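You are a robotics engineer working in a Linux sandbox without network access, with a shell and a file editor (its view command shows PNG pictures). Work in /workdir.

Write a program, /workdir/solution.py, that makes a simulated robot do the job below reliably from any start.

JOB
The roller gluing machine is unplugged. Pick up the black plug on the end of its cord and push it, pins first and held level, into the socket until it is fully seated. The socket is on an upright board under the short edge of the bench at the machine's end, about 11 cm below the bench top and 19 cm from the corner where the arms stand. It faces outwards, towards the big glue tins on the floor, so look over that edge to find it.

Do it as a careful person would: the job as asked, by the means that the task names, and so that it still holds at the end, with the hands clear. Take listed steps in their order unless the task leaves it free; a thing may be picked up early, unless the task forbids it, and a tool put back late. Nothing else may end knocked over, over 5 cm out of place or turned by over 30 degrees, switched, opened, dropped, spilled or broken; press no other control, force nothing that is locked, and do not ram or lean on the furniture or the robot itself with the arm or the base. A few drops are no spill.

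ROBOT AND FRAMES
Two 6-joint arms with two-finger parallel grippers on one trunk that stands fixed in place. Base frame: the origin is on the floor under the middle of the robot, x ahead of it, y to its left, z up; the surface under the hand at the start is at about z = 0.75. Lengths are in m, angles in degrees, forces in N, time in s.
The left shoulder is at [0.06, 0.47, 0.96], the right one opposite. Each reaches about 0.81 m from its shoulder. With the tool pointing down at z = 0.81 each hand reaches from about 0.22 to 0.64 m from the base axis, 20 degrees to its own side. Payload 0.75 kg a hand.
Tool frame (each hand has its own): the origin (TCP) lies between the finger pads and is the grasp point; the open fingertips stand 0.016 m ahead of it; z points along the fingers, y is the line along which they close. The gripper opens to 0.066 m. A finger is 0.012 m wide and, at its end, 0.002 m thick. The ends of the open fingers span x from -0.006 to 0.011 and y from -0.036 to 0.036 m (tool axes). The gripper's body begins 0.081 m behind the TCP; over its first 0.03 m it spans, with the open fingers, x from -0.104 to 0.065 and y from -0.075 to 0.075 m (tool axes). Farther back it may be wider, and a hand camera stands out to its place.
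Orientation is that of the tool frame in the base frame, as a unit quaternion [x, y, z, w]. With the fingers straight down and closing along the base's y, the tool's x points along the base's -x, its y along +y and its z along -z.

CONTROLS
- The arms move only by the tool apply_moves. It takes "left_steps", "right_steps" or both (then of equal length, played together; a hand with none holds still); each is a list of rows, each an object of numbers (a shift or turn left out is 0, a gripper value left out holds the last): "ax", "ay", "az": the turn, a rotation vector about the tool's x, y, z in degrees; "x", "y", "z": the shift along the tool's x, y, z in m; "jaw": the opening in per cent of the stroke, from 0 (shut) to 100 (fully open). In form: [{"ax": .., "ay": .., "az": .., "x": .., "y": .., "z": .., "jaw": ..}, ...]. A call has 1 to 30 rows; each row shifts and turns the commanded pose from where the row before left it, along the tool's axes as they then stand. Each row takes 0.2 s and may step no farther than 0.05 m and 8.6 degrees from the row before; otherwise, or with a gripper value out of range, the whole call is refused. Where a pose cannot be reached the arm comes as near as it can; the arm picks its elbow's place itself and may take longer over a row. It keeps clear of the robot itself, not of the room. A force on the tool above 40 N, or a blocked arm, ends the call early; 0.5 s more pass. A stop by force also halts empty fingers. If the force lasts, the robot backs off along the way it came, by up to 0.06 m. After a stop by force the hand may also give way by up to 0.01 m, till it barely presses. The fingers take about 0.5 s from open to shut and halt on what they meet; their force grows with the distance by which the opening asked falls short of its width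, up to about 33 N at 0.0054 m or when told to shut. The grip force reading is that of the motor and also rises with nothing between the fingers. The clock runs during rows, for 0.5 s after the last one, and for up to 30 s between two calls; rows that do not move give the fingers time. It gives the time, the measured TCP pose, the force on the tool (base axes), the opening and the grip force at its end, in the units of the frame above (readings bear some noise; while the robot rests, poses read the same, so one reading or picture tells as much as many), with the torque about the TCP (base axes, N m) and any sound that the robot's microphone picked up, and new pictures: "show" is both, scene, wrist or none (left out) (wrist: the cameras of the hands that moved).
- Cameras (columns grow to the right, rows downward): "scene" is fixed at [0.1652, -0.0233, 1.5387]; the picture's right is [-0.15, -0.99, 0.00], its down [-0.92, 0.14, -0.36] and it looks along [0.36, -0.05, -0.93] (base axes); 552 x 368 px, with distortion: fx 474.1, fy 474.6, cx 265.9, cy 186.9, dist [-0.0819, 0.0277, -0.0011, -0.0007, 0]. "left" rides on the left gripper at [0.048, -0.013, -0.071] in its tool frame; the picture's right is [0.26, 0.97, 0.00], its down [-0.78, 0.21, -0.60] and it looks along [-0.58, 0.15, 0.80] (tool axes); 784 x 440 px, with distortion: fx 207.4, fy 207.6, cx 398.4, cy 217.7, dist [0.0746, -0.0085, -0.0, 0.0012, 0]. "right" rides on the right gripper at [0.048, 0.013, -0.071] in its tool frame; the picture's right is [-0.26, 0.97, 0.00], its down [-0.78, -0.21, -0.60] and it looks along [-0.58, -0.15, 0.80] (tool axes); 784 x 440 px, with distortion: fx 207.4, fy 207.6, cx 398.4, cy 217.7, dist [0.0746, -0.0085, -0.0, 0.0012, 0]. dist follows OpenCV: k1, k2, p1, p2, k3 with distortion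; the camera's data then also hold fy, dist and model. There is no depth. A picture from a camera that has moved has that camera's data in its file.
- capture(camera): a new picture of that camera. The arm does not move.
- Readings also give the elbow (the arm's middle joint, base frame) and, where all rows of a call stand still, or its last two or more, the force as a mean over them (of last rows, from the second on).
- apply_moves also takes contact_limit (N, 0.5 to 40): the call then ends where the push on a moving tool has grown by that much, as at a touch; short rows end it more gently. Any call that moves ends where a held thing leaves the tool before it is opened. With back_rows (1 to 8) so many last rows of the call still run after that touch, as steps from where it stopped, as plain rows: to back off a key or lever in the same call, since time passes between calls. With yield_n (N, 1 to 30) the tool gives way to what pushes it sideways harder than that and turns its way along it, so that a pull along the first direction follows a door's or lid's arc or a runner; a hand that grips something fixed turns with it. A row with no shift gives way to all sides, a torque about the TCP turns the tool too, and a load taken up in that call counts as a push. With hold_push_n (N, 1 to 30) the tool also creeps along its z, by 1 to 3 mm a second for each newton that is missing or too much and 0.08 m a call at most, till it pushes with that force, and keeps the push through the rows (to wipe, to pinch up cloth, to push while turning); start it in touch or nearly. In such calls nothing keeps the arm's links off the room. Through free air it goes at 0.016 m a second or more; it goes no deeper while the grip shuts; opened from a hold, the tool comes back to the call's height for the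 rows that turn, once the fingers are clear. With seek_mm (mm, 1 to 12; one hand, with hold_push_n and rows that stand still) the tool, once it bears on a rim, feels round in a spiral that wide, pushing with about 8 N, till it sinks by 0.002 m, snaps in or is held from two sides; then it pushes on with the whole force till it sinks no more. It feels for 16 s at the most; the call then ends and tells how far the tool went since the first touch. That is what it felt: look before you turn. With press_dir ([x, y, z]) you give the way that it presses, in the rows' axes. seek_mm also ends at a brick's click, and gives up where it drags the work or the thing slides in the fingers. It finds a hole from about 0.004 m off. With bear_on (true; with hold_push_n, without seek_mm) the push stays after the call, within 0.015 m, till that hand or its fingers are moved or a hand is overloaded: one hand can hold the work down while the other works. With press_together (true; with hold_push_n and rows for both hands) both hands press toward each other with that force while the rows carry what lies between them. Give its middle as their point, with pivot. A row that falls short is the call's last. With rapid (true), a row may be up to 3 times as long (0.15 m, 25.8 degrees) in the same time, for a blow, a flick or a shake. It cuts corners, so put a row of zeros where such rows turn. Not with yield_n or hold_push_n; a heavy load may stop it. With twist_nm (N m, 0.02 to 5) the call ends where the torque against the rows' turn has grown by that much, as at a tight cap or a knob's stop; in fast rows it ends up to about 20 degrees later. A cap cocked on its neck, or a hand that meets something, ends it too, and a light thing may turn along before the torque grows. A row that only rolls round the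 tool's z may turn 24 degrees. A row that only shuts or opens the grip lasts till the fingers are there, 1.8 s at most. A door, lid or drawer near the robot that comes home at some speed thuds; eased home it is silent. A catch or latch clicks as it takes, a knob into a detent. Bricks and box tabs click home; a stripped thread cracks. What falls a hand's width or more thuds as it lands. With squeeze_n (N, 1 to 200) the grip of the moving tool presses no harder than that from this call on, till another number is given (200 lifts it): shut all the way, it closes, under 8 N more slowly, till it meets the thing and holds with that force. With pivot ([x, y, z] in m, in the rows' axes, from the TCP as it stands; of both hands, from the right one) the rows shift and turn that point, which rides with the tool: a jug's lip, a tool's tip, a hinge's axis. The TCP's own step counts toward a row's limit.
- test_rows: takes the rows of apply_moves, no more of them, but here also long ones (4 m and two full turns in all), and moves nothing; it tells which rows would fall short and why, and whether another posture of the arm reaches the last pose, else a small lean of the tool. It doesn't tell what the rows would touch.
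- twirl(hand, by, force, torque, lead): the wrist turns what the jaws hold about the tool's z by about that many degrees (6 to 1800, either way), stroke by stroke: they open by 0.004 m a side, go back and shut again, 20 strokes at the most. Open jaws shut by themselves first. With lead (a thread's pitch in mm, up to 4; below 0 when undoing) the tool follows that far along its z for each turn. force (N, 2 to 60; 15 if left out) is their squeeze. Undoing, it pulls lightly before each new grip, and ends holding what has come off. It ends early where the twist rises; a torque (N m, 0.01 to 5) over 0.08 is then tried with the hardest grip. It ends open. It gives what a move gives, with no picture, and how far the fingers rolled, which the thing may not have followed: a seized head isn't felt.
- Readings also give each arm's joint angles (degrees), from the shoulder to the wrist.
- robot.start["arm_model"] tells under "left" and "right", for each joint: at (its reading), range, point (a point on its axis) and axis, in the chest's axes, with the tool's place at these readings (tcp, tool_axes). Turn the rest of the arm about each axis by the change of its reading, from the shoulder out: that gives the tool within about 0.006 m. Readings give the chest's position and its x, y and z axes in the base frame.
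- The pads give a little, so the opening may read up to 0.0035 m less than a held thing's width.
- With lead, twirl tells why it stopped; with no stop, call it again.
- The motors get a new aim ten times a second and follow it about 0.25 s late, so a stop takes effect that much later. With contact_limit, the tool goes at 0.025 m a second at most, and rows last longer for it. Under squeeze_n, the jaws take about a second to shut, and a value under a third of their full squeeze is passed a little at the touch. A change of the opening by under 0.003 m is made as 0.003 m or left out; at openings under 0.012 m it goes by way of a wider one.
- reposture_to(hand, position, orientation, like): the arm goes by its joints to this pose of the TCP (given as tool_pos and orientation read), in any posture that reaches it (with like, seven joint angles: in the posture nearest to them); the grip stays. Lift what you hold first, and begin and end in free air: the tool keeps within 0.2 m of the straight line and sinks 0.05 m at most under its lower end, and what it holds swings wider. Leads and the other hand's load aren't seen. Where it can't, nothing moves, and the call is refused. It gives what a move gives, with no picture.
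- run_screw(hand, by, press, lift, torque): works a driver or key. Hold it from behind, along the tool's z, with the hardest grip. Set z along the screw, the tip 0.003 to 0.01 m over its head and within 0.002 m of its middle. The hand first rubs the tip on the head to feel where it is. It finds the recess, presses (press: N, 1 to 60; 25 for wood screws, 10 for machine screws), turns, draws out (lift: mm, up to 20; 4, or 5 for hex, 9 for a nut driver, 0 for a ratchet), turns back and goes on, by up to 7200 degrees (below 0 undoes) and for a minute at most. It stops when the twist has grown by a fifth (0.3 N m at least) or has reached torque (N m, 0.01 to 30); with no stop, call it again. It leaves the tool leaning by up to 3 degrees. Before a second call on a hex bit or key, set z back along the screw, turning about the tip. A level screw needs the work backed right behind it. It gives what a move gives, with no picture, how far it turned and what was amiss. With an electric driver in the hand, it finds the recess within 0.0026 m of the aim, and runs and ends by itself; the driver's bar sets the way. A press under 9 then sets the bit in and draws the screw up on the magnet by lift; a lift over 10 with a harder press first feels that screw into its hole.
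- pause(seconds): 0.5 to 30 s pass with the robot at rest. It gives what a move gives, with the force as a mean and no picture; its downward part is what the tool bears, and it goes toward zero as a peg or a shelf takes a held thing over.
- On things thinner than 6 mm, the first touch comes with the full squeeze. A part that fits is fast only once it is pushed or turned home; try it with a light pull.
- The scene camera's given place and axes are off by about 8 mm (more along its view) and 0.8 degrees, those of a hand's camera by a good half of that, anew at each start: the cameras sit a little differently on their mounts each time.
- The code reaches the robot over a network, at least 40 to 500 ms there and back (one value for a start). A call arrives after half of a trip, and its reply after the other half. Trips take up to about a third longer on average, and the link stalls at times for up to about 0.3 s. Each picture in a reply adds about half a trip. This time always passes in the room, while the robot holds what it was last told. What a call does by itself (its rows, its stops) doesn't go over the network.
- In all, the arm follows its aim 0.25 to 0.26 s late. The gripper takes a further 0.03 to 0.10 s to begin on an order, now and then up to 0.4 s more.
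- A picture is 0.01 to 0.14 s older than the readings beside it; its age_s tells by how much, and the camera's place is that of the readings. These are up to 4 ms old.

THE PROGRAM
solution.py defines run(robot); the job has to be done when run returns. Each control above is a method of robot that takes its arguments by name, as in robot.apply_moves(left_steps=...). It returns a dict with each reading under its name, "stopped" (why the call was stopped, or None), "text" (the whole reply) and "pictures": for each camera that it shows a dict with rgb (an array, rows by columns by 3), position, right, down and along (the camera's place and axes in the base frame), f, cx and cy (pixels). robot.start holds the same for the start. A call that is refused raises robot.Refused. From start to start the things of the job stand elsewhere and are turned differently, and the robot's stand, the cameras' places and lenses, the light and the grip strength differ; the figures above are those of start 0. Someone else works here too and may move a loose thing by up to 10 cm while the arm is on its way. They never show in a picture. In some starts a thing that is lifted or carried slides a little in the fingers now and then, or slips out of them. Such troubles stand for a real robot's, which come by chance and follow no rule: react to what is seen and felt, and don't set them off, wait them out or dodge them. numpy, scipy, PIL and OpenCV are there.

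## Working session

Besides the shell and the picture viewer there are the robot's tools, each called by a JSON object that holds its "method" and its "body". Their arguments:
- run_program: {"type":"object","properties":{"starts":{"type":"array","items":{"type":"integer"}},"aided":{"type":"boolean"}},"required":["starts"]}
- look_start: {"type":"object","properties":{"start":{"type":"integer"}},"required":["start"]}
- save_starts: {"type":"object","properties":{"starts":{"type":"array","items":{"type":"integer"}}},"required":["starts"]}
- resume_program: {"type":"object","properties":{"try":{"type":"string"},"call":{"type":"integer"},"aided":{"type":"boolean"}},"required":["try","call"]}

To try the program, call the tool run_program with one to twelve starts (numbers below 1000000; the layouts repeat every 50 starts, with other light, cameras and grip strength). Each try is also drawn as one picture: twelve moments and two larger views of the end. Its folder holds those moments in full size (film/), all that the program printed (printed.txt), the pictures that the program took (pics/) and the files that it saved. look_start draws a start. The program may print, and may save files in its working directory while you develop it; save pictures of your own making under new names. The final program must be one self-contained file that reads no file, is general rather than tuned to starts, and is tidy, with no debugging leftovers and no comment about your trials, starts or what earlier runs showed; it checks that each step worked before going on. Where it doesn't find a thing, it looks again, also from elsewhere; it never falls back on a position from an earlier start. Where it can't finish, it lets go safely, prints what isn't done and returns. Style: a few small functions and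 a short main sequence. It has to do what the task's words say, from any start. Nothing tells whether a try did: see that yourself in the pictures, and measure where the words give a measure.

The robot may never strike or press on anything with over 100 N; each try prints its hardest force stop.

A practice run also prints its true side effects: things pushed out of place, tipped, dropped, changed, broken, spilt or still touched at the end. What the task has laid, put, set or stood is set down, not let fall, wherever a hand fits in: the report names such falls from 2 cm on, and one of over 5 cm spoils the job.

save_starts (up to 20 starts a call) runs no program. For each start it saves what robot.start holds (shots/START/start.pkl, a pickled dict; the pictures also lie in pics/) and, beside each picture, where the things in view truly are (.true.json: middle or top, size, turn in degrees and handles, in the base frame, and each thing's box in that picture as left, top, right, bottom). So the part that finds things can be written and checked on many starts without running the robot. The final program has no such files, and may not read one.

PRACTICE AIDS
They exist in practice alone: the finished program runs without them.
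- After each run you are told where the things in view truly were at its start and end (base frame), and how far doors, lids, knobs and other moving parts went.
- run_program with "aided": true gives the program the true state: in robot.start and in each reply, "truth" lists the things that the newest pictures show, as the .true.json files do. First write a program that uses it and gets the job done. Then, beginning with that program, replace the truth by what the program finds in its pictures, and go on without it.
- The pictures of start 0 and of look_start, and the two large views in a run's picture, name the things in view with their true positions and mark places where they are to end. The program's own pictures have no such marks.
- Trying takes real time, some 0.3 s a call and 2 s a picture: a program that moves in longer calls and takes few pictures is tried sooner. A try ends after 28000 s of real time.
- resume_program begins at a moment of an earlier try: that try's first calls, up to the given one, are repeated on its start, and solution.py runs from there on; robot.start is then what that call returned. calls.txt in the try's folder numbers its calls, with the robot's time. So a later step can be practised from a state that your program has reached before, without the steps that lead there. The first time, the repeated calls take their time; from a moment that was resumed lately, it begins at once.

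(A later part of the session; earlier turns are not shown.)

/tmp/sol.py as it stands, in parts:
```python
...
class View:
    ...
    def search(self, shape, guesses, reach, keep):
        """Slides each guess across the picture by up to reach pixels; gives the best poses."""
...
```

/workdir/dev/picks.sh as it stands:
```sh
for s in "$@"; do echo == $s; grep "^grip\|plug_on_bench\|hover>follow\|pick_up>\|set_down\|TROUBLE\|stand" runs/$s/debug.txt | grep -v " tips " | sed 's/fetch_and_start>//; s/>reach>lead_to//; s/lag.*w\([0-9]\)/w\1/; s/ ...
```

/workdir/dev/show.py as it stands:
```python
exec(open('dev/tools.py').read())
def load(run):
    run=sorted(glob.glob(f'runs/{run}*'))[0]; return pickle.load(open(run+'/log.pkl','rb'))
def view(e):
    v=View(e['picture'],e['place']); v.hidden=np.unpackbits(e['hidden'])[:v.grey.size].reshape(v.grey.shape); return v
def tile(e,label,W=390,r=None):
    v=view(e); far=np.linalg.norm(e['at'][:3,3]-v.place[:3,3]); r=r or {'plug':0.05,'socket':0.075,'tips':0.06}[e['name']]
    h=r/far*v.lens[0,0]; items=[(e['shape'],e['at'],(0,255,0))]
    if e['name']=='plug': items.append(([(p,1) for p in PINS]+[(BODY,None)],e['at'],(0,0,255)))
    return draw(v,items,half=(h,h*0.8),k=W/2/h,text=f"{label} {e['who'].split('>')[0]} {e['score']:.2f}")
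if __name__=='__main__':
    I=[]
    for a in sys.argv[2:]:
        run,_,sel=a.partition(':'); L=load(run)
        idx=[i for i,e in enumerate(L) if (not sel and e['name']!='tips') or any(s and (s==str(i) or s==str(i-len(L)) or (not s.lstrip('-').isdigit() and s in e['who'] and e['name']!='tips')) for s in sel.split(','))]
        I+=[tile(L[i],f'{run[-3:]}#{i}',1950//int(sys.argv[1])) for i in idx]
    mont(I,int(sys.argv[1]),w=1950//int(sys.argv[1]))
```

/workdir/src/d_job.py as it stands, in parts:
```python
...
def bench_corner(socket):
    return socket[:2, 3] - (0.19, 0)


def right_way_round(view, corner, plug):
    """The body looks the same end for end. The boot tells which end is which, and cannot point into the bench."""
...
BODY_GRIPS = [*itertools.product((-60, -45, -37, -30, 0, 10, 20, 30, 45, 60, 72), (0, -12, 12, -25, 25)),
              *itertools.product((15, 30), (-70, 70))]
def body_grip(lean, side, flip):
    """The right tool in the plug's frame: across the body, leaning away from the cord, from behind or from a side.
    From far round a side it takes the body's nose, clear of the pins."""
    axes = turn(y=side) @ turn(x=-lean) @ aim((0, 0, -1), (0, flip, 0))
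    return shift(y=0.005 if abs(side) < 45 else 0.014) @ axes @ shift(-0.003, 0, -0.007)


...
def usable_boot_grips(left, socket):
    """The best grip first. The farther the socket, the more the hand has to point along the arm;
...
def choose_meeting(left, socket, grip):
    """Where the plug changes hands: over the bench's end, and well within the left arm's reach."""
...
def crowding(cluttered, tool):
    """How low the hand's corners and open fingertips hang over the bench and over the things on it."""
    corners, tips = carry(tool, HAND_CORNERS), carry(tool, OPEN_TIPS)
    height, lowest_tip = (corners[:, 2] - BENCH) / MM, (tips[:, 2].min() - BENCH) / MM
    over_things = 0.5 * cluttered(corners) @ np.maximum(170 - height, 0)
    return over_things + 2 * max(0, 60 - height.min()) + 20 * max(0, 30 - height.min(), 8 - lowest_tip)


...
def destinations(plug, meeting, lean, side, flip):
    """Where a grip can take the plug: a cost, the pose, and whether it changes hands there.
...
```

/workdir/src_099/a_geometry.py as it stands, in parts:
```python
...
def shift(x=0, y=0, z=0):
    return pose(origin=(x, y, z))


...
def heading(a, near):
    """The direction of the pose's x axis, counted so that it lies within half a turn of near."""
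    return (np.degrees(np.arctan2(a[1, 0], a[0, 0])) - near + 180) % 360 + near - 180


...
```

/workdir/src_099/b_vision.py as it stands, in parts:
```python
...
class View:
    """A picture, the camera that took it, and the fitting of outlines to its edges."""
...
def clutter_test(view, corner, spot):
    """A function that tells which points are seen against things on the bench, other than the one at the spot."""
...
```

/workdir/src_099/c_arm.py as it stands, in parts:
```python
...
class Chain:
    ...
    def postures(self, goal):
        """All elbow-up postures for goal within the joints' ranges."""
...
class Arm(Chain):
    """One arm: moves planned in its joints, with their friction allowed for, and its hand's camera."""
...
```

View /workdir/runs/099_start2004/film.png

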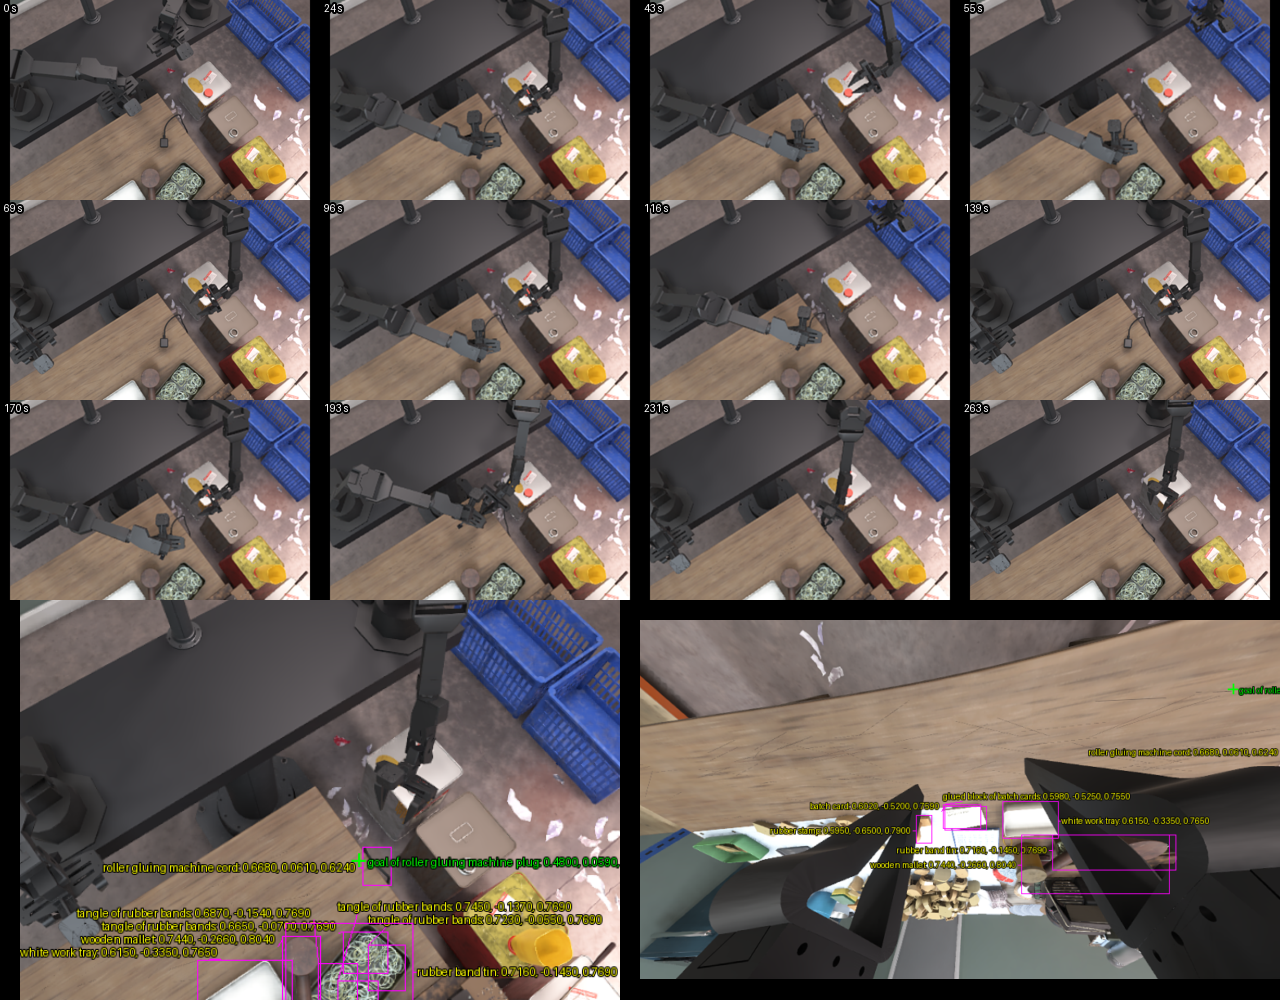

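```bash
cd /workdir && ./build.sh && cat src/z_debug.py
```

```text
# ======== DEBUG (not part of the final program)
import pickle, sys, time, traceback
np.set_printoptions(precision=1, suppress=True, linewidth=220)
_F = open('debug.txt', 'w')
def _p(*a): print(*a, file=_F, flush=True)
LOG = []; STATE = dict(calls=0, truth={}, n=0, t=0)
def _ypr(T): return np.round(Rotation.from_matrix(T[:3,:3]).as_euler('ZXY',degrees=True),1)
def _grip(g):
    z = g[:3, 2]; return f"lean {np.degrees(np.arcsin(-z[1])):.0f} side {np.degrees(np.arctan2(-z[0], -z[2])):.0f} flip {np.sign(g[1, 0]):.0f}"
def _tr():
    t = STATE['truth'].get('roller gluing machine plug')
    return '' if t is None else f"T{np.round(np.array(t['centre'])*1000)} y{t['yaw']} t{t['tilt']}"
def _depth():
    t, s = STATE['truth'].get('roller gluing machine plug'), STATE['truth'].get('socket')
    return '' if not (t and s) else f"T{(t['centre'][1]-s['centre'][1])*1000-33:.0f}/{t['tilt']}"
def _checkpoint(arm, *more):
    pickle.dump(dict(call=STATE['calls'], arm={k: v for k, v in vars(arm).items() if k not in ('robot', 'reply')}, more=more), open(f"ckpt{STATE['calls']}.pkl", 'wb'))
class _Spy:
    def __init__(s, robot):
        s._r = robot; s.start = robot.start; s.Refused = robot.Refused; s._see(robot.start)
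    def _see(s, r):
        STATE['t'] = r.get('time_s') or STATE['t']
        for t in r.get('truth') or []: STATE['truth'][t['name']] = t
    def __getattr__(s, name):
        def f(**k):
            r = getattr(s._r, name)(**k); STATE['calls'] += 1; s._see(r); STATE['reply'] = r
            if r['stopped'] or 'out of reach' in r['text'] or r.get('heard'):
                _p('  !!', STATE['calls'], _who(), r['stopped'], r.get('heard'), [l[:150] for l in r['text'].split('\n') if 'reach' in l])
            return r
        return f
def _who():
    return '>'.join(f.name for f in traceback.extract_stack() if f.filename == traceback.extract_stack()[-1].filename and f.name not in ('run','_run','f','_who','_find','_drive','_look','<listcomp>','<genexpr>'))
_find0, _drive0, _look0, _run = View.find, Arm.drive, Arm.look, run
def _find(self, shape, guess, *a, **k):
    t0 = time.process_time(); score, at = _find0(self, shape, guess, *a, **k)
    name = 'socket' if shape[0][0] is SOCKET[0][0] else 'plug' if shape[0][0] is BODY else 'tips'
    d = between(guess, at) * ([1000] * 3 + [1] * 3)
    _p(f"c{STATE['calls']} t{STATE['t']:.0f} #{len(LOG)} {_who()} {name} {score:.2f} at {at[:3,3]*1000} {_ypr(at)} d {d} ({time.process_time()-t0:.1f}s)", _tr() if name == 'plug' else '')
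    LOG.append(dict(name=name, who=_who(), picture=self._pic, place=self.place.copy(), hidden=np.packbits(self.hidden > 0), shape=shape, guess=guess, args=(a, k), at=at, score=score, call=STATE['calls'], truth=dict(STATE['truth']), reply={k: v for k, v in STATE['reply'].items() if k != 'pictures'}))
    return score, at
_init0 = View.__init__
def _init(self, picture, *a): _init0(self, picture, *a); self._pic = picture
def _drive(self, aims, **k):
    ok = _drive0(self, aims, **k); r = self.reply
    if k.get("show") is None: _p(f"  c{STATE['calls']} {_who()} {self.side} p{self.tool[:3,3]*1000} q{self.joints} lag{self.sent-self.joints} w{self.width*1000:.1f} F{np.array(r.get(self.side+'_mean force') or r[self.side+'_force'])}", k or '')
    return ok
View.find, Arm.drive, View.__init__ = _find, _drive, _init
def run(robot):
    try: _run(_Spy(robot))
    except Exception: _p(traceback.format_exc()); print(traceback.format_exc()[-300:])
    pickle.dump(LOG, open('log.pkl', 'wb'))
```

{"method": "run_program", "body": {"starts": [2004]}}

```text
start 2004: the program ran to its end; ended at 274 s after 169 calls; force stops 13, the hardest at 40 N; side effects: none; picture: runs/100_start2004/film.png
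truly, at the start (base frame, m): roller gluing machine plug middle [0.511, -0.056, 0.771], turned -125.0 degrees; socket middle [0.48, 0.048, 0.64], turned -180.0 degrees; wooden mallet middle [0.744, -0.266, 0.804], turned 151.0 degrees; tangle of rubber bands middle [0.665, -0.07, 0.769], turned 105.0 degrees; white work tray middle [0.615, -0.335, 0.765], turned 90.0 degrees; tangle of rubber bands middle [0.687, -0.154, 0.769], turned 105.0 degrees
truly, at the end (base frame, m): roller gluing machine plug middle [0.48, 0.062, 0.64], turned 1.0 degrees; socket middle [0.48, 0.048, 0.64], turned -180.0 degrees; roller gluing machine cord middle [0.67, 0.06, 0.622]; tangle of rubber bands middle [0.665, -0.07, 0.769], turned 105.0 degrees; tangle of rubber bands middle [0.723, -0.055, 0.769], turned 105.0 degrees; batch card middle [0.602, -0.52, 0.759], turned 99.0 degrees; glued block of batch cards middle [0.598, -0.525, 0.755], turned 92.0 degrees; white work tray middle [0.615, -0.335, 0.765], turned 90.0 degrees; rubber stamp middle [0.595, -0.65, 0.79], turned 90.0 degrees; tangle of rubber bands middle [0.687, -0.154, 0.769], turned 105.0 degrees; rubber band tin middle [0.716, -0.145, 0.769], turned 105.0 degrees; tangle of rubber bands middle [0.745, -0.137, 0.769], turned 105.0 degrees; wooden mallet middle [0.744, -0.266, 0.804], turned 151.0 degrees
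Once more: the right hand met something.
Once more: the right hand met something.
The plug is seated in the socket.
```

```bash
cd /workdir && sed -n 12,125p runs/100_start2004/debug.txt | sed 's/fetch_and_start>//; s/>reach>lead_to//' | grep -v " tips " | cut -c1-215
```

```text
DIRECT None
grip lean 20 side 12 flip 1 [  32.9   63.1   42.4   28.8   71.6 -114.4] [ 45.2  38.8  79.7  18.6  46.  -72.4] True
  c7 pick_up right p[530.8 -55.3 914.5] q[  33.    50.8   42.9   28.8   71.9 -114. ] lag[-0.1  0.4 -0.2 -0.  -0.1 -0.4] w65.9 F[-30.3 -17.9  -3.7] 
  c8 pick_up>hover>go right p[513.9 -66.6 836.5] q[  32.9   58.6   41.5   28.4   76.  -111.8] lag[-0.1  0.5 -0.5 -0.4  0.5  0.1] w65.9 F[-21.4 -13.    2.1] {'stride': 0.02}
c9 t25 #9 pick_up>plug_on_bench plug 0.81 at [513.7 -58.1 789. ] [-130.    -5.6   -1.1] d [   2.     5.    10.3   -4.2    5.8 -129.9] (2.8s) 
c9 t25 #10 pick_up>plug_on_bench plug 0.81 at [513.7 -58.  789. ] [-129.9   -5.9   -1.4] d [-5.  -2.9 10.  -0.7 -1.4  3. ] (0.2s) 
  c10 pick_up>hover>go right p[516.9 -62.6 815.2] q[  32.9   65.7   31.6   28.4   80.9 -112.3] lag[ 0.2  0.2  0.1 -0.1  0.  -0.2] w65.9 F[-31.5 -19.9   1. ] {'stride': 0.02}
c11 t31 #12 pick_up>follow plug 0.80 at [514.5 -58.6 789. ] [-129.9   -6.1   -0.3] d [-0.1  1.   0.2 -0.2  1.  -0.1] (0.1s) 
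  c12 pick_up>go right p[519.1 -60.6 800.6] q[  32.9   67.5   30.9   28.9   79.5 -113.6] lag[-0.2 -0.2  2.1  0.  -1.4 -0.6] w65.9 F[3.5 2.5 5.5] {'stride': 0.015}
  c13 pick_up>go right p[517.1 -63.8 791. ] q[  32.7   67.5   32.7   29.1   78.5 -114.1] lag[-0.1 -2.1  0.9 -0.2 -0.6 -0.1] w65.9 F[16.7 12.  -6.5] {'stride': 0.015}
  !! 14 pick_up>go>drive stopped in row 1 (right hand): the force on the tool passed its limit at 40 N (the readings are from after the stop); the commanded pose is now the measured one None []
  c14 pick_up>go right p[515.  -64.9 789.5] q[  32.7   67.4   33.2   29.    78.7 -114.1] lag[0. 0. 0. 0. 0. 0.] w65.9 F[-16.1 -11.3   0.5] {'stride': 0.015}
TROUBLE the right hand met something
  c15 clear_hands>go left p[455.2 216.6 749.7] q[ 9.  55.7 96.6 83.1 72.1 64.7] lag[-0.4 -1.6  0.7 -0.2 -0.  -0.5] w65.9 F[ 13.9  -3.1 -14.5] {'stride': 0.01}
  c16 clear_hands>go left p[455.1 220.2 914. ] q[  8.4  30.8 103.4  77.9  75.5  82.4] lag[ 0.2 -1.2  0.4  0.2 -0.2  0.1] w65.9 F[16.7 -4.4 -8.2] {'stride': 0.02}
  c17 clear_hands>grip left p[452.9 220.6 913.9] q[  8.4  30.6 103.9  77.9  75.6  82.4] lag[ 0.2 -1.  -0.1  0.3 -0.3  0.1] w30.1 F[17.1 -3.2 -8.2] {'jaw': 45, 'rest': 2}
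  c18 clear_hands>go left p[460.2 270.2 931. ] q[  1.5  28.2 104.2  74.2  80.   82.7] lag[-0.  -1.6  0.7 -0.1 -0.3  0.1] w30.1 F[15.6 -2.  -8. ] {'stride': 0.015}
  c19 clear_hands left p[ 455.4  271.4 1016.4] q[  1.3  15.8 104.7  74.2  80.1  82.7] lag[ 0.1 -1.2  0.3  0.1 -0.4 -0.1] w30.1 F[13.3 -2.6 -4.2] 
  c20 clear_hands left p[ 331.5  450.3 1003.6] q[  3.5 -16.6 118.5   0.9  76.1   3.6] lag[ 0.7 -0.7  0.2 -0.9  0.2  0.4] w30.1 F[14.2  0.1  4.6] 
  c21 clear_hands>grip right p[515.  -64.9 789.6] q[  32.7   67.4   33.2   29.    78.7 -114.1] lag[ 0.  0.  0.  0. -0. -0.] w65.9 F[-17.  -11.    0.9] {'jaw': 100, 'rest': 2}
  !! 22 clear_hands>go>drive stopped in row 5 (right hand): the force on the tool passed its limit at 40 N (the readings are from after the stop); the commanded pose is now the measured one None []
  c22 clear_hands>go right p[523.4 -79.4 821.5] q[  31.1   63.5   35.    29.    80.7 -114.5] lag[0. 0. 0. 0. 0. 0.] w65.9 F[3.  0.6 3.8] {'stride': 0.015}
  c23 clear_hands>go right p[523.1 -85.8 826.5] q[  30.6   63.6   33.7   28.7   83.2 -114.1] lag[-0.3 -2.8 -0.1 -0.  -0.1 -0. ] w65.9 F[-4.9 -1.8 -8.7] {'stride': 0.015}
  !! 24 clear_hands>drive stopped in row 3 (right hand): the force on the tool passed its limit at 40 N (the readings are from after the stop); the commanded pose is now the measured one None []
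  c24 clear_hands right p[530.2 -81.9 870.7] q[  30.6   58.7   35.    28.7   82.3 -114.5] lag[0. 0. 0. 0. 0. 0.] w65.9 F[5.4 3.3 6. ] 
  c25 clear_hands right p[535.3 -78.  953.8] q[  30.6   51.2   34.4   29.    82.8 -114.4] lag[ 0.  -2.3 -0.8 -0.2  0.4  0.3] w65.9 F[32.1 19.3  3.9] 
  !! 26 clear_hands>drive stopped in row 2 (right hand): the force on the tool passed its limit at 40 N (the readings are from after the stop); the commanded pose is now the measured one None []
  c26 clear_hands right p[535.8 -82.5 960.3] q[  30.3   50.    35.3   28.7   82.8 -113.2] lag[0. 0. 0. 0. 0. 0.] w65.9 F[-31.  -17.3  -7.6] 
  c27 clear_hands right p[ 331.1 -448.9 1004.6] q[  3.7 -17.2 118.8   1.1  75.6   2.7] lag[ 0.1 -1.3  0.1 -1.1  0.6  1.3] w65.9 F[14.3  2.   4.1] 
  c28 find_socket>go left p[447.4 169.6 742.9] q[15.5 56.9 94.3 86.6 68.9 66. ] lag[ 0.1  0.9 -1.   0.4  0.1  0.5] w65.9 F[-13.7   4.7   9.5] {'jaw': 100}
c29 t64 #14 find_socket>best socket 0.80 at [478.3  61.  632.2] [-64.7 -88.2 -64.8] d [ 1.  -4.2  4.3  0.8 -0.1 -1.6] (0.1s) 
c29 t64 #15 find_socket>best socket 0.80 at [478.3  61.  632.2] [-65.3 -88.2 -65.4] d [-0.2  4.  -2.9  0.7 -0.1 -1.6] (0.1s) 
c29 t64 #16 find_socket>best socket 0.79 at [478.2  61.  632.3] [-66.4 -88.2 -66.6] d [ -1.2  11.1 -10.4   0.7  -0.1  -1.6] (0.1s) 
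c30 t64 #17 find_plug>plug_on_bench plug 0.68 at [502.9 -50.8 776. ] [-122.4  -29.2   33.1] d [  -3.4    2.4    1.    18.3   50.3 -123.8] (0.5s) 
  c31 find_plug>go right p[ 446.6 -101.8  891. ] q[43.4 27.3 86.5  0.9 46.1 -2.7] lag[-0.2  1.  -1.3  0.1  0.2  0.1] w65.9 F[-13.3 -13.9  -0.4] {'jaw': 100}
c32 t70 #19 find_plug>plug_on_bench plug 0.79 at [511.5 -63.9 778.4] [-132.4   -6.2    0.3] d [  -6.7   -6.7    3.4   -2.8    7.3 -132.3] (2.7s) 
c32 t70 #20 find_plug>plug_on_bench plug 0.68 at [511.6 -64.1 777.7] [-120.5  -19.9   30.8] d [ 0.8 11.8 10.8  6.9 -3.1  6.4] (0.1s) 
DIRECT None
grip lean 20 side 12 flip 1 [  32.5   63.1   42.8   30.    71.6 -115.8] [ 45.2  38.8  79.7  18.6  46.  -72.4] True
  c33 pick_up right p[530.8 -53.  912. ] q[  33.    51.1   43.1   29.8   71.3 -115.6] lag[-0.5  0.5 -0.7  0.3  0.4 -0.1] w65.9 F[-28.7 -17.5  -3.1] 
  c34 pick_up>hover>go right p[513.9 -66.4 832.5] q[  32.6   59.6   40.6   29.6   76.6 -113.7] lag[-0.4 -0.3  0.4 -0.3  0.   0.7] w65.9 F[-30.5 -18.7   1.9] {'stride': 0.02}
c35 t81 #22 pick_up>plug_on_bench plug 0.81 at [514.  -58.4 789.1] [-129.5   -5.7   -1.4] d [   2.4    5.6   10.7   -4.6    5.7 -129.3] (3.5s) 
c35 t81 #23 pick_up>plug_on_bench plug 0.81 at [514.  -58.4 789.2] [-129.6   -5.6   -1.4] d [-5.8 -3.1 10.4  0.6 -1.9  2.8] (0.2s) 
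  c36 pick_up>hover>go right p[517.5 -60.1 814.7] q[  33.2   67.2   28.5   27.8   82.4 -112.4] lag[-0.2 -1.7  3.3  0.1 -1.4 -0.4] w65.9 F[-28.1 -18.    1.2] {'stride': 0.02}
c37 t87 #25 pick_up>follow plug 0.85 at [514.1 -58.8 788.9] [-129.6   -5.8   -1. ] d [ 0.2  0.4 -0.2 -0.2  0.4 -0. ] (0.1s) 
  c38 pick_up>go right p[519.  -59.4 806. ] q[  33.1   67.8   29.1   28.1   80.9 -113.5] lag[-0.6 -0.6  2.   0.1 -0.7 -0.1] w65.9 F[-10.3  -5.6   4.7] {'stride': 0.015}
  c39 pick_up>go right p[519.6 -61.5 800.7] q[  32.9   68.4   28.8   28.3   80.9 -113.5] lag[-0.5 -1.1  2.5  0.  -1.1 -0.1] w65.9 F[-25.8 -15.4   3. ] {'stride': 0.015}
  c40 pick_up>go right p[521.9 -60.1 801.8] q[  32.9   68.5   28.4   28.2   80.5 -113.2] lag[-0.5 -2.5  3.1  0.1 -1.4 -0.4] w65.9 F[15.2  9.  -0.1] {'stride': 0.015}
  c41 pick_up>go right p[521.  -60.6 799. ] q[  32.9   68.7   28.7   28.4   80.4 -113.5] lag[-0.5 -3.2  2.8 -0.1 -1.3 -0.1] w65.9 F[30.4 19.9 -4.2] {'stride': 0.015}
  !! 42 pick_up>go>drive stopped in row 1 (right hand): the force on the tool passed its limit at 40 N (the readings are from after the stop); the commanded pose is now the measured one None []
  c42 pick_up>go right p[521.6 -60.9 803.4] q[  32.9   67.    31.2   28.3   78.9 -113.8] lag[0. 0. 0. 0. 0. 0.] w65.9 F[-29.6 -19.6   1. ] {'stride': 0.015}
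TROUBLE the right hand met something
  c43 clear_hands>go left p[446.7 220.  738.8] q[ 8.9 56.3 97.6 82.4 71.2 63.8] lag[-0.2 -1.4  0.2 -0.2  0.1  0.2] w65.9 F[ 13.2  -4.1 -15.6] {'stride': 0.01}
  c44 clear_hands>go left p[448.7 219.6 897.7] q[  8.9  31.8 104.5  77.1  74.2  81.5] lag[-0.2 -1.5  0.7  0.1  0.2  0.1] w65.9 F[15.9 -4.2 -8.6] {'stride': 0.02}
  c45 clear_hands>grip left p[448.3 219.7 898.1] q[  8.9  31.8 104.5  77.   74.3  81.6] lag[-0.2 -1.4  0.7  0.2  0.2 -0.1] w30.1 F[16.3 -3.2 -9.2] {'jaw': 45, 'rest': 2}
  c46 clear_hands>go left p[452.5 266.7 914.4] q[  2.3  29.1 105.6  73.3  78.5  81.5] lag[-0.1 -1.3  0.  -0.2  0.   0.6] w30.1 F[16.8 -2.8 -9.3] {'stride': 0.015}
  c47 clear_hands left p[452.7 269.5 999.6] q[  1.8  17.  105.6  73.1  79.   81.2] lag[ 0.3 -1.2  0.   0.2 -0.5  0.3] w30.1 F[16.3 -1.1 -5.2] 
  c48 clear_hands left p[ 330.5  450.8 1005.8] q[  3.4 -16.6 118.    1.   77.    3.5] lag[ 0.8 -0.7  0.3 -1.  -0.1  0.5] w30.1 F[14.2 -2.4  4.7] 
  c49 clear_hands>grip right p[521.8 -60.7 803.8] q[  32.9   67.1   30.9   28.3   79.1 -113.7] lag[-0.  -0.1  0.3  0.  -0.2 -0.1] w65.9 F[-28.9 -18.2   1.5] {'jaw': 100, 'rest': 2}
  !! 50 clear_hands>go>drive stopped in row 4 (right hand): the force on the tool passed its limit at 40 N (the readings are from after the stop); the commanded pose is now the measured one None []
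  c50 clear_hands>go right p[524.3 -69.9 813.2] q[  32.    65.9   31.6   28.3   80.5 -113.6] lag[0. 0. 0. 0. 0. 0.] w65.9 F[-28.2 -18.4   2.8] {'stride': 0.015}
  !! 51 clear_hands>go>drive stopped in row 5 (right hand): the force on the tool passed its limit at 40 N (the readings are from after the stop); the commanded pose is now the measured one None []
  c51 clear_hands>go right p[533.5 -79.8 854. ] q[  30.8   60.5   34.4   28.1   80.7 -114.3] lag[0. 0. 0. 0. 0. 0.] w65.9 F[-5.6 -4.2  2.6] {'stride': 0.015}
  !! 52 clear_hands>drive stopped in row 3 (right hand): the force on the tool passed its limit at 40 N (the readings are from after the stop); the commanded pose is now the measured one None []
  c52 clear_hands right p[536.6 -77.3 883.4] q[  30.9   57.5   34.8   28.    80.5 -114.3] lag[0. 0. 0. 0. 0. 0.] w65.9 F[-9.  -6.1  1.9] 
  c53 clear_hands right p[543.5 -78.3 985.6] q[  30.4   48.1   34.7   28.2   80.5 -114.5] lag[-0.1 -2.7  0.1 -0.1 -0.1  0.2] w65.9 F[33.  19.1  5.5] 
  !! 54 clear_hands>drive stopped in row 2 (right hand): the force on the tool passed its limit at 40 N (the readings are from after the stop); the commanded pose is now the measured one None []
  c54 clear_hands right p[543.3 -87.1 993.3] q[  29.9   46.1   36.8   27.7   80.4 -112.3] lag[0. 0. 0. 0. 0. 0.] w65.9 F[-30.2 -17.5  -8.9] 
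  c55 clear_hands right p[ 331.8 -449.7 1004.7] q[  3.5 -17.6 119.2   1.1  74.9   3. ] lag[ 0.2 -1.4 -0.3 -1.1  1.1  1. ] w65.9 F[13.5  1.4  5.5] 
  c56 find_socket>go left p[450.  169.3 740.7] q[15.4 57.5 93.2 86.2 69.  66.7] lag[ 0.1  0.5 -0.1  0.8  0.1 -0.2] w65.9 F[-13.5   6.1  10.2] {'jaw': 100}
c57 t123 #27 find_socket>best socket 0.80 at [478.   60.6 632.5] [-66.6 -88.2 -66.4] d [-0.2 -3.4  5.1  0.7  0.1 -1.6] (0.1s) 
c57 t123 #28 find_socket>best socket 0.80 at [478.   60.7 632.5] [-67.6 -88.3 -67.3] d [-0.4  3.7 -3.2  0.7  0.2 -1.6] (0.1s) 
c57 t123 #29 find_socket>best socket 0.80 at [478.   60.7 632.5] [-67.2 -88.2 -67. ] d [ -1.5  11.  -10.8   0.7   0.2  -1.6] (0.1s) 
c58 t123 #30 find_plug>plug_on_bench plug 0.69 at [502.6 -51.1 776.3] [-128.    15.7   23.3] d [  -3.7    2.2    1.3   33.8   -4.6 -121.8] (0.5s) 
  c59 find_plug>go right p[ 449.9 -104.3  896.2] q[43.  26.8 86.4  0.8 46.2 -2.1] lag[-0.1  0.4 -0.7  0.2 -0.1 -0.5] w65.9 F[-13.5 -12.3   1.1] {'jaw': 100}
c60 t128 #32 find_plug>plug_on_bench plug 0.80 at [510.9 -63.5 778.9] [-130.6   -7.5   -0. ] d [  -7.4   -8.3    3.9   -4.     8.6 -130.4] (2.5s) 
c60 t128 #33 find_plug>plug_on_bench plug 0.67 at [512.1 -62.6 776.8] [-135.2   -1.9   21.5] d [  4.4  14.1  -1.9 -13.5  -2.6 -13.4] (0.1s) 
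DIRECT None
grip lean 20 side 12 flip 1 [  32.1   65.1   39.1   30.9   74.9 -116.7] [ 45.2  38.8  79.7  18.6  46.  -72.4] True
  c61 pick_up right p[533.8 -53.  917.5] q[  32.4   52.9   38.9   30.8   74.4 -116.6] lag[-0.3 -0.  -0.   0.1  0.3 -0.1] w65.9 F[-30.9 -18.8  -3.3] 
  c62 pick_up>hover>go right p[516.  -65.8 839. ] q[  32.2   61.2   36.5   30.4   79.8 -113.8] lag[-0.3 -0.5  1.2 -0.1 -0.2 -0.1] w65.9 F[-31.7 -19.6   0.2] {'stride': 0.02}
c63 t139 #35 pick_up>plug_on_bench plug 0.80 at [513.4 -57.6 789.4] [-129.3   -5.8   -1. ] d [   2.5    5.9   10.4   -4.2    6.  -129.1] (2.5s) 
c63 t139 #36 pick_up>plug_on_bench plug 0.80 at [513.3 -57.5 789.3] [-129.2   -6.3   -1.1] d [-6.2 -3.4 10.   1.3 -1.3  1.4] (0.2s) 
  c64 pick_up>hover>go right p[517.6 -62.4 818.5] q[  32.7   65.9   30.6   28.9   81.6 -112.9] lag[ 0.1 -0.2  0.5 -0.3 -0.2 -0.1] w65.9 F[-32.4 -19.9   2.1] {'stride': 0.02}
c65 t144 #38 pick_up>follow plug 0.83 at [513.9 -58.3 788.8] [-129.9   -6.3   -0.6] d [ 0.2  1.  -0.4 -0.1  0.6 -0.6] (0.1s) 
  c66 pick_up>go right p[517.  -60.9 799.3] q[  32.9   67.6   30.9   29.    79.9 -113.6] lag[-0.1 -0.4  1.2  0.  -0.8 -0.4] w65.9 F[-14.6  -9.9   4.1] {'stride': 0.015}
  c67 pick_up>go right p[519.7 -59.3 800.6] q[  32.9   67.7   30.5   28.9   79.4 -113.5] lag[-0.4 -2.4  1.9  0.1 -0.6 -0.5] w65.9 F[-17.7 -10.3  -2.9] {'stride': 0.015}
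  c68 pick_up>go right p[520.5 -60.3 800.3] q[  32.8   67.7   30.5   28.9   79.4 -113.5] lag[-0.5 -2.6  2.3  0.1 -0.6 -0.5] w65.9 F[26.  16.3 -3. ] {'stride': 0.015}
  c69 pick_up>go right p[519.7 -61.5 796.6] q[  32.8   68.    30.7   28.9   79.3 -113.4] lag[-0.4 -3.1  2.   0.1 -0.7 -0.6] w65.9 F[12.7  7.8 -5.1] {'stride': 0.015}
  c70 pick_up>go right p[520.2 -61.8 798.2] q[  32.7   68.    30.4   28.9   79.6 -113.7] lag[-0.3 -3.6  2.3  0.  -1.  -0.3] w65.9 F[28.4 18.6 -6.5] {'stride': 0.015}
  !! 71 pick_up>take>grip>drive stopped in row 1 (right hand): the force on the tool passed its limit at 40 N (the readings are from after the stop); the commanded pose is now the measured one None []
  c71 pick_up>take>grip right p[520.8 -62.4 799.2] q[  32.7   67.3   31.5   28.9   78.9 -113.6] lag[0. 0. 0. 0. 0. 0.] w37.1 F[22.6 14.7 -5.1] {'jaw': 0, 'rest': 2}
  !! 72 pick_up>go>drive stopped in row 6 (right hand): the force on the tool passed its limit at 40 N (the readings are from after the stop); the commanded pose is now the measured one None []
  c72 pick_up>go right p[524.1 -60.3 858.8] q[  32.7   63.2   28.4   28.4   83.7 -110.9] lag[0. 0. 0. 0. 0. 0.] w37.1 F[-27.9 -18.8  -2.9] {'stride': 0.015}
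  c73 pick_up>go right p[521.4 -62.7 839.6] q[  32.7   63.2   32.    28.5   81.2 -111.7] lag[ 0.   1.  -1.6  0.1  1.1  0.5] w37.1 F[-6.2 -3.1  0.4] {'stride': 0.015}
  !! 74 pick_up>carry_low>drive stopped in row 3 (right hand): the force on the tool passed its limit at 40 N (the readings are from after the stop); the commanded pose is now the measured one None []
  c74 pick_up>carry_low right p[511.8 -57.9 830.1] q[  34.    60.5   38.7   27.4   76.5 -106.8] lag[0. 0. 0. 0. 0. 0.] w37.1 F[-29.4 -19.1   0.3] {'stride': 0.02}
  !! 75 pick_up>carry_low>drive stopped in row 3 (right hand): the force on the tool passed its limit at 40 N (the readings are from after the stop); the commanded pose is now the measured one None []
  c75 pick_up>carry_low right p[503.9 -54.  824.9] q[  35.1   58.9   42.6   26.3   73.7 -102.7] lag[0. 0. 0. 0. 0. 0.] w37.1 F[-26.8 -20.   -0.3] {'stride': 0.02}
  c76 pick_up>carry_low right p[498.  -47.1 838.8] q[ 36.4  54.8  47.7  25.6  69.6 -99.9] lag[ 0.4 -2.7  0.3 -0.4 -0.2  1.3] w37.1 F[29.2 20.7 -4.8] {'stride': 0.02}
  c77 pick_up>carry_low right p[462.7 -39.7 834.9] q[ 40.6  46.7  63.6  22.4  57.9 -86.8] lag[ 0.6 -2.6  0.5 -0.5 -0.4  1.3] w37.1 F[23.2 18.3 -5.5] {'stride': 0.02}
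  c78 pick_up>carry_low right p[420.6 -44.1 832.8] q[ 44.8  38.3  79.8  19.6  46.  -74.3] lag[ 0.7 -2.3  0.3 -1.1 -0.3  2. ] w37.1 F[18.6 16.2 -6.3] {'stride': 0.02}
  c79 hand_over>take_boot>go left p[422.7  63.1 871.7] q[ 31.8  36.   92.1  72.4  54.1 106.2] lag[-0.  -1.4 -0.4  0.5 -0.  -0.3] w65.9 F[ 0.2  2.1 -8.5] {'jaw': 100}
```

```bash
cd /workdir && cat > dev/gripstat.py <<'E'
import glob,re,sys,collections
import numpy as np
rows=[]
for f in sorted(glob.glob('runs/*/debug.txt')):
    name=f.split('/')[1]; n=int(name[:3])
    if n<int(sys.argv[1]): continue
    lay=int(re.search(r'start(\d+)',name).group(1))%50
    cur=None; first=True
    for l in open(f):
        if l.startswith('grip lean'):
            m=re.match(r'grip lean (\S+) side (\S+) flip (\S+) \[([^\]]*)\] \[([^\]]*)\] (\w+)',l)
            if not m: continue
            cur=dict(name=name,lay=lay,lean=int(m[1]),side=int(m[2]),flip=int(m[3]),elb=float(m[4].split()[2]),ch=m[6]=='True',stops=0,end='replan',act=None)
            rows.append(cur)
        elif cur:
            if l.startswith('  !!') and 'passed its limit' in l: cur['stops']+=1
            elif 'pick_up>take>grip right' in l: cur['act']=float(re.search(r' q\[([^\]]*)\]',l)[1].split()[2])
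            elif l.startswith('TROUBLE'): cur['end']=l[8:].strip(); cur=None
            elif l.startswith('   held'): cur['end']='ok'; cur['held']=[float(v) for v in re.findall(r'-?\d+\.\d*',l)]; cur=None
g=collections.defaultdict(list)
for r in rows:
    if r['ch'] and r['end']!='replan': g[abs(r['side'])].append(r)
for k,v in sorted(g.items()):
    h=np.array([r['held'] for r in v if 'held' in r])
    print('side',k,len(v),dict(collections.Counter(r['end'] for r in v)),'held rms',np.round(np.sqrt((h**2).mean(0)),1) if len(h) else '')
g=collections.defaultdict(list)
for r in rows:
    if r['end']!='replan': g[int(r['elb']//5*5) if r['elb']<65 else 65].append(r)
for k,v in sorted(g.items()):
    print('elbow',k,len(v),'with stops',sum(r['stops']>0 for r in v),'stops',sum(r['stops'] for r in v),'met',sum('met' in r['end'] or 'lifted' in r['end'] for r in v),'layouts',sorted({r['lay'] for r in v}) if k<60 else '')
E
python dev/gripstat.py 62; ls dev | tr '\n' ' '
```

```text
side 0 133 {'ok': 117, 'the plug left the right hand': 13, 'the plug was not lifted': 3} held rms [1.6 1.2 2.  1.6 3.3 1.2]
side 12 18 {'ok': 14, 'the plug left the right hand': 2, 'the right hand met something': 2} held rms [0.8 1.2 1.4 1.9 5.2 1.5]
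side 25 5 {'ok': 4, 'the plug was not lifted': 1} held rms [1.7 1.  1.  1.5 0.9 0.5]
side 70 1 {'ok': 1} held rms [2.5 1.2 4.7 4.1 0.2 1.2]
elbow 25 2 with stops 1 stops 1 met 0 layouts [1, 18]
elbow 30 11 with stops 0 stops 0 met 0 layouts [1, 3, 9, 18]
elbow 35 10 with stops 1 stops 4 met 1 layouts [0, 3, 4, 9, 34, 48]
elbow 40 26 with stops 4 stops 4 met 2 layouts [4, 9, 34, 48]
elbow 45 26 with stops 0 stops 0 met 1 layouts [4, 9, 19, 23, 30, 34, 48]
elbow 50 10 with stops 0 stops 0 met 0 layouts [1, 9, 19, 48]
elbow 55 14 with stops 0 stops 0 met 1 layouts [0, 2, 3, 9, 19, 30, 48]
elbow 60 9 with stops 0 stops 0 met 1 layouts 
elbow 65 84 with stops 0 stops 0 met 3 layouts 
arm.py base.py boots.py brief.sh calib2.py cands cands.py carry.py cases cases.py clear.py clicks.py col.py cords.py cordtest.py crop.py crossing.py depth.py descent.py direct.py directs.py e10.py e11.py e12.py e13.py e14.py e15.py e2.py e3.py e4.py e5.py e6.py e7.py e8.py e9.py ed.py edge.py edge2.py edge3.py elbowdist.py entries.py far.py farpush.py finder.py fp.py geom.py grips.py grips2.py gripstat.py halts.py hand.py hsearch.py ins.sh insp2.py kin.py ladders.py lags.py landed.py lastpics.py meet.py meet2.py mont.py mounts.pkl offer.py pic.py picks.sh pressq.py push.sh push2.sh push3.py reach.py reach2.py reach3.py release.py resume.py resume2.py rules.pkl rules.py rules2.py runs_stat.py seq.py seq2.py shapefit.py show.py sides.py socktrack.py spots.py stiff.py story.py stress.sh survey.py survey2.py sweep.py sweep2.py sweep3.py takes.py tipshow.py tools.py torq.py track.py widths.py yaws.py zoom.py 
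```

```bash
cd /workdir && ls -lt dev | head -16; cat dev/cases.py; ls dev/cases | head -80 | tr '\n' ' '; cat dev/base.py | head -30
```

```text
total 2520
-rw-r--r-- 1 agent agent    1779 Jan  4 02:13 gripstat.py
-rw-r--r-- 1 agent agent     930 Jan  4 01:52 directs.py
-rw-r--r-- 1 agent agent    1157 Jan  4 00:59 story.py
-rw-r--r-- 1 agent agent     913 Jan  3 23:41 halts.py
-rw-r--r-- 1 agent agent    1122 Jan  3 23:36 clicks.py
-rw-r--r-- 1 agent agent    1075 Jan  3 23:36 farpush.py
-rw-r--r-- 1 agent agent     968 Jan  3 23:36 push3.py
-rw-r--r-- 1 agent agent    1363 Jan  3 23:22 resume2.py
-rw-r--r-- 1 agent agent    1850 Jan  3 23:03 finder.py
-rw-r--r-- 1 agent agent    1220 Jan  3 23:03 e15.py
drwxr-xr-x 2 agent agent   12288 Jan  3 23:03 cases
-rw-r--r-- 1 agent agent    1441 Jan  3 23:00 e14.py
-rw-r--r-- 1 agent agent     593 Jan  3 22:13 seq2.py
-rw-r--r-- 1 agent agent    1314 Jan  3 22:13 crossing.py
-rw-r--r-- 1 agent agent     898 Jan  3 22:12 descent.py
"""Collects (scene, surveys, hovers, truth) from debug logs into dev/cases/*.pkl"""
import sys,os
exec(open('dev/show.py').read().split("if __name__")[0])
os.makedirs('dev/cases',exist_ok=True)
for d in [d for n in sys.argv[1:] for d in sorted(glob.glob(f'runs/{n}_*'))]:
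    try: L=pickle.load(open(d+'/log.pkl','rb'))
    except Exception: continue
    cases=[];sock=None;last=None
    for i,e in enumerate(L):
        if e['name']=='socket' and 'find_socket' in e['who'] and e['score']>0.6: sock=e['at']
        if e['name']!='plug' or not ('find_plug' in e['who'] or 'pick_up' in e['who']): continue
        new=e['picture'] is not last; last=e['picture']
        k={q:e[q] for q in ('picture','place','hidden','at','score')}; k['truth']=e['truth'].get('roller gluing machine plug')
        kind='scene' if e['picture']['rgb'].shape[1]==552 else 'surveys' if 'find_plug' in e['who'] else 'hovers'
        if kind=='scene' and (not cases or cases[-1]['scene'][0]['picture'] is not e['picture']): cases.append(dict(name=f'{d[5:]}_{i}',socket=sock,scene=[k],surveys=[],hovers=[]))
        elif kind!='scene' and cases:
            c=cases[-1][kind]
            if not c or c[-1]['picture'] is not e['picture']: c.append(k)
            elif k['score']>c[-1]['score']: c[-1]=k
    for c in cases: pickle.dump(c,open(f"dev/cases/{c['name']}.pkl",'wb'))
036_start13_4.pkl 036_start26_4.pkl 037_start109_4.pkl 037_start59_4.pkl 037_start79_4.pkl 037_start9_4.pkl 038_start17_4.pkl 038_start229_4.pkl 038_start9_4.pkl 039_start109_4.pkl 039_start59_4.pkl 039_start9_4.pkl 040_start200_4.pkl 040_start201_4.pkl 040_start202_4.pkl 040_start204_17.pkl 040_start204_4.pkl 040_start206_4.pkl 040_start207_4.pkl 040_start210_4.pkl 040_start211_4.pkl 040_start212_4.pkl 040_start213_4.pkl 041_start214_4.pkl 041_start215_4.pkl 041_start216_4.pkl 041_start218_4.pkl 041_start219_17.pkl 041_start219_4.pkl 041_start220_112.pkl 041_start220_138.pkl 041_start220_163.pkl 041_start220_177.pkl 041_start220_4.pkl 041_start220_91.pkl 041_start221_4.pkl 041_start222_4.pkl 041_start223_4.pkl 041_start224_4.pkl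 042_start201_4.pkl 042_start205_4.pkl 042_start209_4.pkl 042_start211_16.pkl 042_start211_4.pkl 042_start215_4.pkl 042_start220_4.pkl 042_start225_4.pkl 042_start226_4.pkl 042_start227_17.pkl 042_start227_30.pkl 042_start227_4.pkl 042_start228_4.pkl 042_start79_4.pkl 044_start30_18.pkl 044_start30_4.pkl 044_start33_16.pkl 044_start33_32.pkl 044_start33_4.pkl 044_start33_50.pkl 044_start33_67.pkl 044_start33_84.pkl 044_start34_16.pkl 044_start34_4.pkl 044_start37_4.pkl 046_start11_111.pkl 046_start11_17.pkl 046_start11_30.pkl 046_start11_4.pkl 046_start11_43.pkl 046_start11_67.pkl 046_start11_86.pkl 046_start20_15.pkl 046_start20_25.pkl 046_start20_35.pkl 046_start20_4.pkl 046_start20_45.pkl 046_start20_56.pkl 046_start20_66.pkl 046_start30_13.pkl 046_start30_23.pkl import numpy as np, pickle
from scipy.spatial.transform import Rotation as Rot
np.set_printoptions(precision=4,suppress=True,linewidth=200)
def pose(r,h):
    return np.array(r[h+'_tool_pos']), Rot.from_quat(r[h+'_orientation']).as_matrix()
def rot(v): return Rot.from_rotvec(v,degrees=True).as_matrix()
def rows_to(p0,R0,p1,R1,step=0.04,turn=7.5,jaw=None):
    rv=Rot.from_matrix(R0.T@R1).as_rotvec()
    n=int(max(1,np.ceil(np.linalg.norm(p1-p0)/step),np.ceil(np.degrees(np.linalg.norm(rv))/turn)))
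    rows=[];R=R0
    for i in range(n):
        d=R.T@(p1-p0)/n; a=np.degrees(rv/n)
        row=dict(x=d[0],y=d[1],z=d[2],ax=a[0],ay=a[1],az=a[2])
        if jaw is not None: row['jaw']=jaw
        rows.append({k:float(v) for k,v in row.items()}); R=R@Rot.from_rotvec(rv/n).as_matrix()
    return rows
def frame(z,x):
    z=np.array(z,float);z/=np.linalg.norm(z);x=np.array(x,float);x-=z*(x@z);x/=np.linalg.norm(x)
    return np.c_[x,np.cross(z,x),z]
class Rig:
    def __init__(s,robot):
        s.robot=robot; s.r=robot.start; s.log=[]; s.truth={}
        s.note(s.r,'start')
    def note(s,r,tag):
        s.r=r
        for t in r.get('truth',[]) or []: s.truth[t['name']]=t
        s.log.append((tag,r))
    def pose(s,h): return pose(s.r,h)
    def rows(s,h,rows,tag='',**k):
        r=s.robot.apply_moves(**{h+'_steps':rows},**k); s.note(r,tag); return r
```

```bash
cd /workdir && cat > dev/plans.py <<'E'
"""All candidate grips with their cost parts, for one logged pick of each layout."""
import glob,re,pickle,sys,types
import numpy as np
src=''.join(open('src/'+f).read() for f in ('a_geometry.py','b_vision.py','c_arm.py','d_job.py'))
exec(src); _p=lambda *a:None
np.set_printoptions(precision=1,suppress=True,linewidth=200)
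st=pickle.load(open(sorted(glob.glob('shots/*/start.pkl'))[0],'rb'))
rob=types.SimpleNamespace(start=st)
left,right=Arm(rob,'left'),Arm(rob,'right')
seen=set(); out=[]
for d in sorted(glob.glob('runs/*/log.pkl'),reverse=True):
    name=d.split('/')[1]
    if int(name[:3])<50: continue
    lay=int(re.search(r'start(\d+)',name)[1])%50
    if lay in seen: continue
    try: L=pickle.load(open(d,'rb'))
    except Exception: continue
    so=[e for e in L if e['name']=='socket' and 'find_socket' in e['who'] and e['score']>0.6]
    sc=[e for e in L if e['name']=='plug' and e['picture']['rgb'].shape[1]==552]
    su=[e for e in L if e['name']=='plug' and 'find_plug' in e['who'] and e['picture']['rgb'].shape[1]!=552]
    if not(so and sc and su): continue
    seen.add(lay)
    sc=max([e for e in sc if e['call']==sc[0]['call']],key=lambda e:e['score']); su=max([e for e in su if e['call']==su[0]['call']],key=lambda e:e['score'])
    socket=so[0]['at']; corner=bench_corner(socket)
    v=View(su['picture']); v.place=su['place']; plug=right_way_round(v,corner,su['at'])
    scene=View(sc['picture'])
    if np.linalg.norm((plug-sc['at'])[:2,3])<0.05: scene.place=shift(*(plug-sc['at'])[:3,3])@scene.place
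    cl=clutter_test(scene,corner,plug[:3,3]); grips=usable_boot_grips(left,socket); meeting=choose_meeting(left,socket,grips[0])
    wound=(heading(plug,150)+heading(meeting,150))/2
    C=[]
    for (lean, side), flip in itertools.product(BODY_GRIPS, (1, -1)):
        grip, slant = body_grip(lean, side, flip), 9 * abs(side) ** 0.5 + 0.2 * abs(lean - 25)
        for tightness, goal, ch in destinations(plug, meeting, lean, side, flip):
            unwind = heading(goal, wound) - heading(plug, wound)
            T,G=right.postures(plug@grip),right.postures(goal@grip)
            for take,give in itertools.product(T,G):
                winds = abs((give - take) @ (1, 0, 0, 0, 0, -1) - unwind) > 180
                C.append(dict(g=(lean,side,flip),ch=ch,take=take,give=give,rest=slant+tightness+90*winds,crowd=crowding(cl,plug@grip)+crowding(cl,goal@grip)))
    out.append((lay,name,plug,C))
pickle.dump(sorted(out,key=lambda o:o[0]),open('dev/plans.pkl','wb'))
E
time python dev/plans.py; cat > dev/plans2.py <<'E'
import pickle,numpy as np
P=pickle.load(open('dev/plans.pkl','rb'))
def mk(e0,w,s0=67):
    def strain(j):
        _, shoulder, elbow, _, wrist, roll = j
        return np.maximum(0, (shoulder - s0, e0 - elbow, 18 - elbow, 15 - wrist, abs(roll) - 165)) @ (9, w, 3, 3, 3)
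    return strain
print(len(P))
for lay,name,plug,C in P:
    r=[]
    for s in (mk(45,.6),mk(55,1),mk(55,1.5),mk(52,2)):
        c=min(C,key=lambda c:c['rest']+c['crowd']+s(c['take'])+s(c['give']))
        r.append('%s%s sh%.0f el%.0f cr%.0f'%(c['g'],'' if c['ch'] else 'R',c['take'][1],c['take'][2],c['crowd']))
    if len(set(r))>1 or int(r[0].split('el')[1].split()[0])<50: print(lay,' | '.join(r))
E
python dev/plans2.py
```

```text
40
4 (20, 12, 1) sh63 el42 cr0 | (20, 12, 1) sh63 el42 cr0 | (20, 12, 1) sh63 el42 cr0 | (20, 12, 1) sh63 el42 cr0
9 (0, 0, -1) sh59 el46 cr0 | (0, 0, -1) sh59 el46 cr0 | (0, 0, -1) sh59 el46 cr0 | (0, 0, -1) sh59 el46 cr0
18 (20, -12, 1) sh66 el34 cr55 | (20, -12, 1) sh66 el34 cr55 | (20, -12, 1) sh66 el34 cr55 | (20, -12, 1) sh66 el34 cr55
30 (45, 0, 1) sh58 el49 cr0 | (45, 0, -1) sh57 el51 cr0 | (45, 0, -1) sh57 el51 cr0 | (45, 0, -1) sh57 el51 cr0
34 (0, 0, 1)R sh59 el45 cr0 | (-30, 0, -1)R sh44 el81 cr0 | (-30, 0, -1)R sh44 el81 cr0 | (-30, 0, -1)R sh44 el81 cr0
37 (30, 0, 1) sh67 el34 cr1 | (30, 0, 1) sh67 el34 cr1 | (30, 0, 1) sh67 el34 cr1 | (30, 0, 1) sh67 el34 cr1
38 (45, 0, 1) sh61 el45 cr0 | (45, 0, 1) sh61 el45 cr0 | (45, 0, 1) sh61 el45 cr0 | (30, 0, 1) sh57 el50 cr12
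48 (-37, 0, -1)R sh65 el36 cr17 | (-37, 0, -1)R sh65 el36 cr17 | (-37, 0, -1)R sh65 el36 cr17 | (-45, 0, -1)R sh56 el54 cr44
real	1m21.194s
user	1m20.368s
sys	0m0.811s
```

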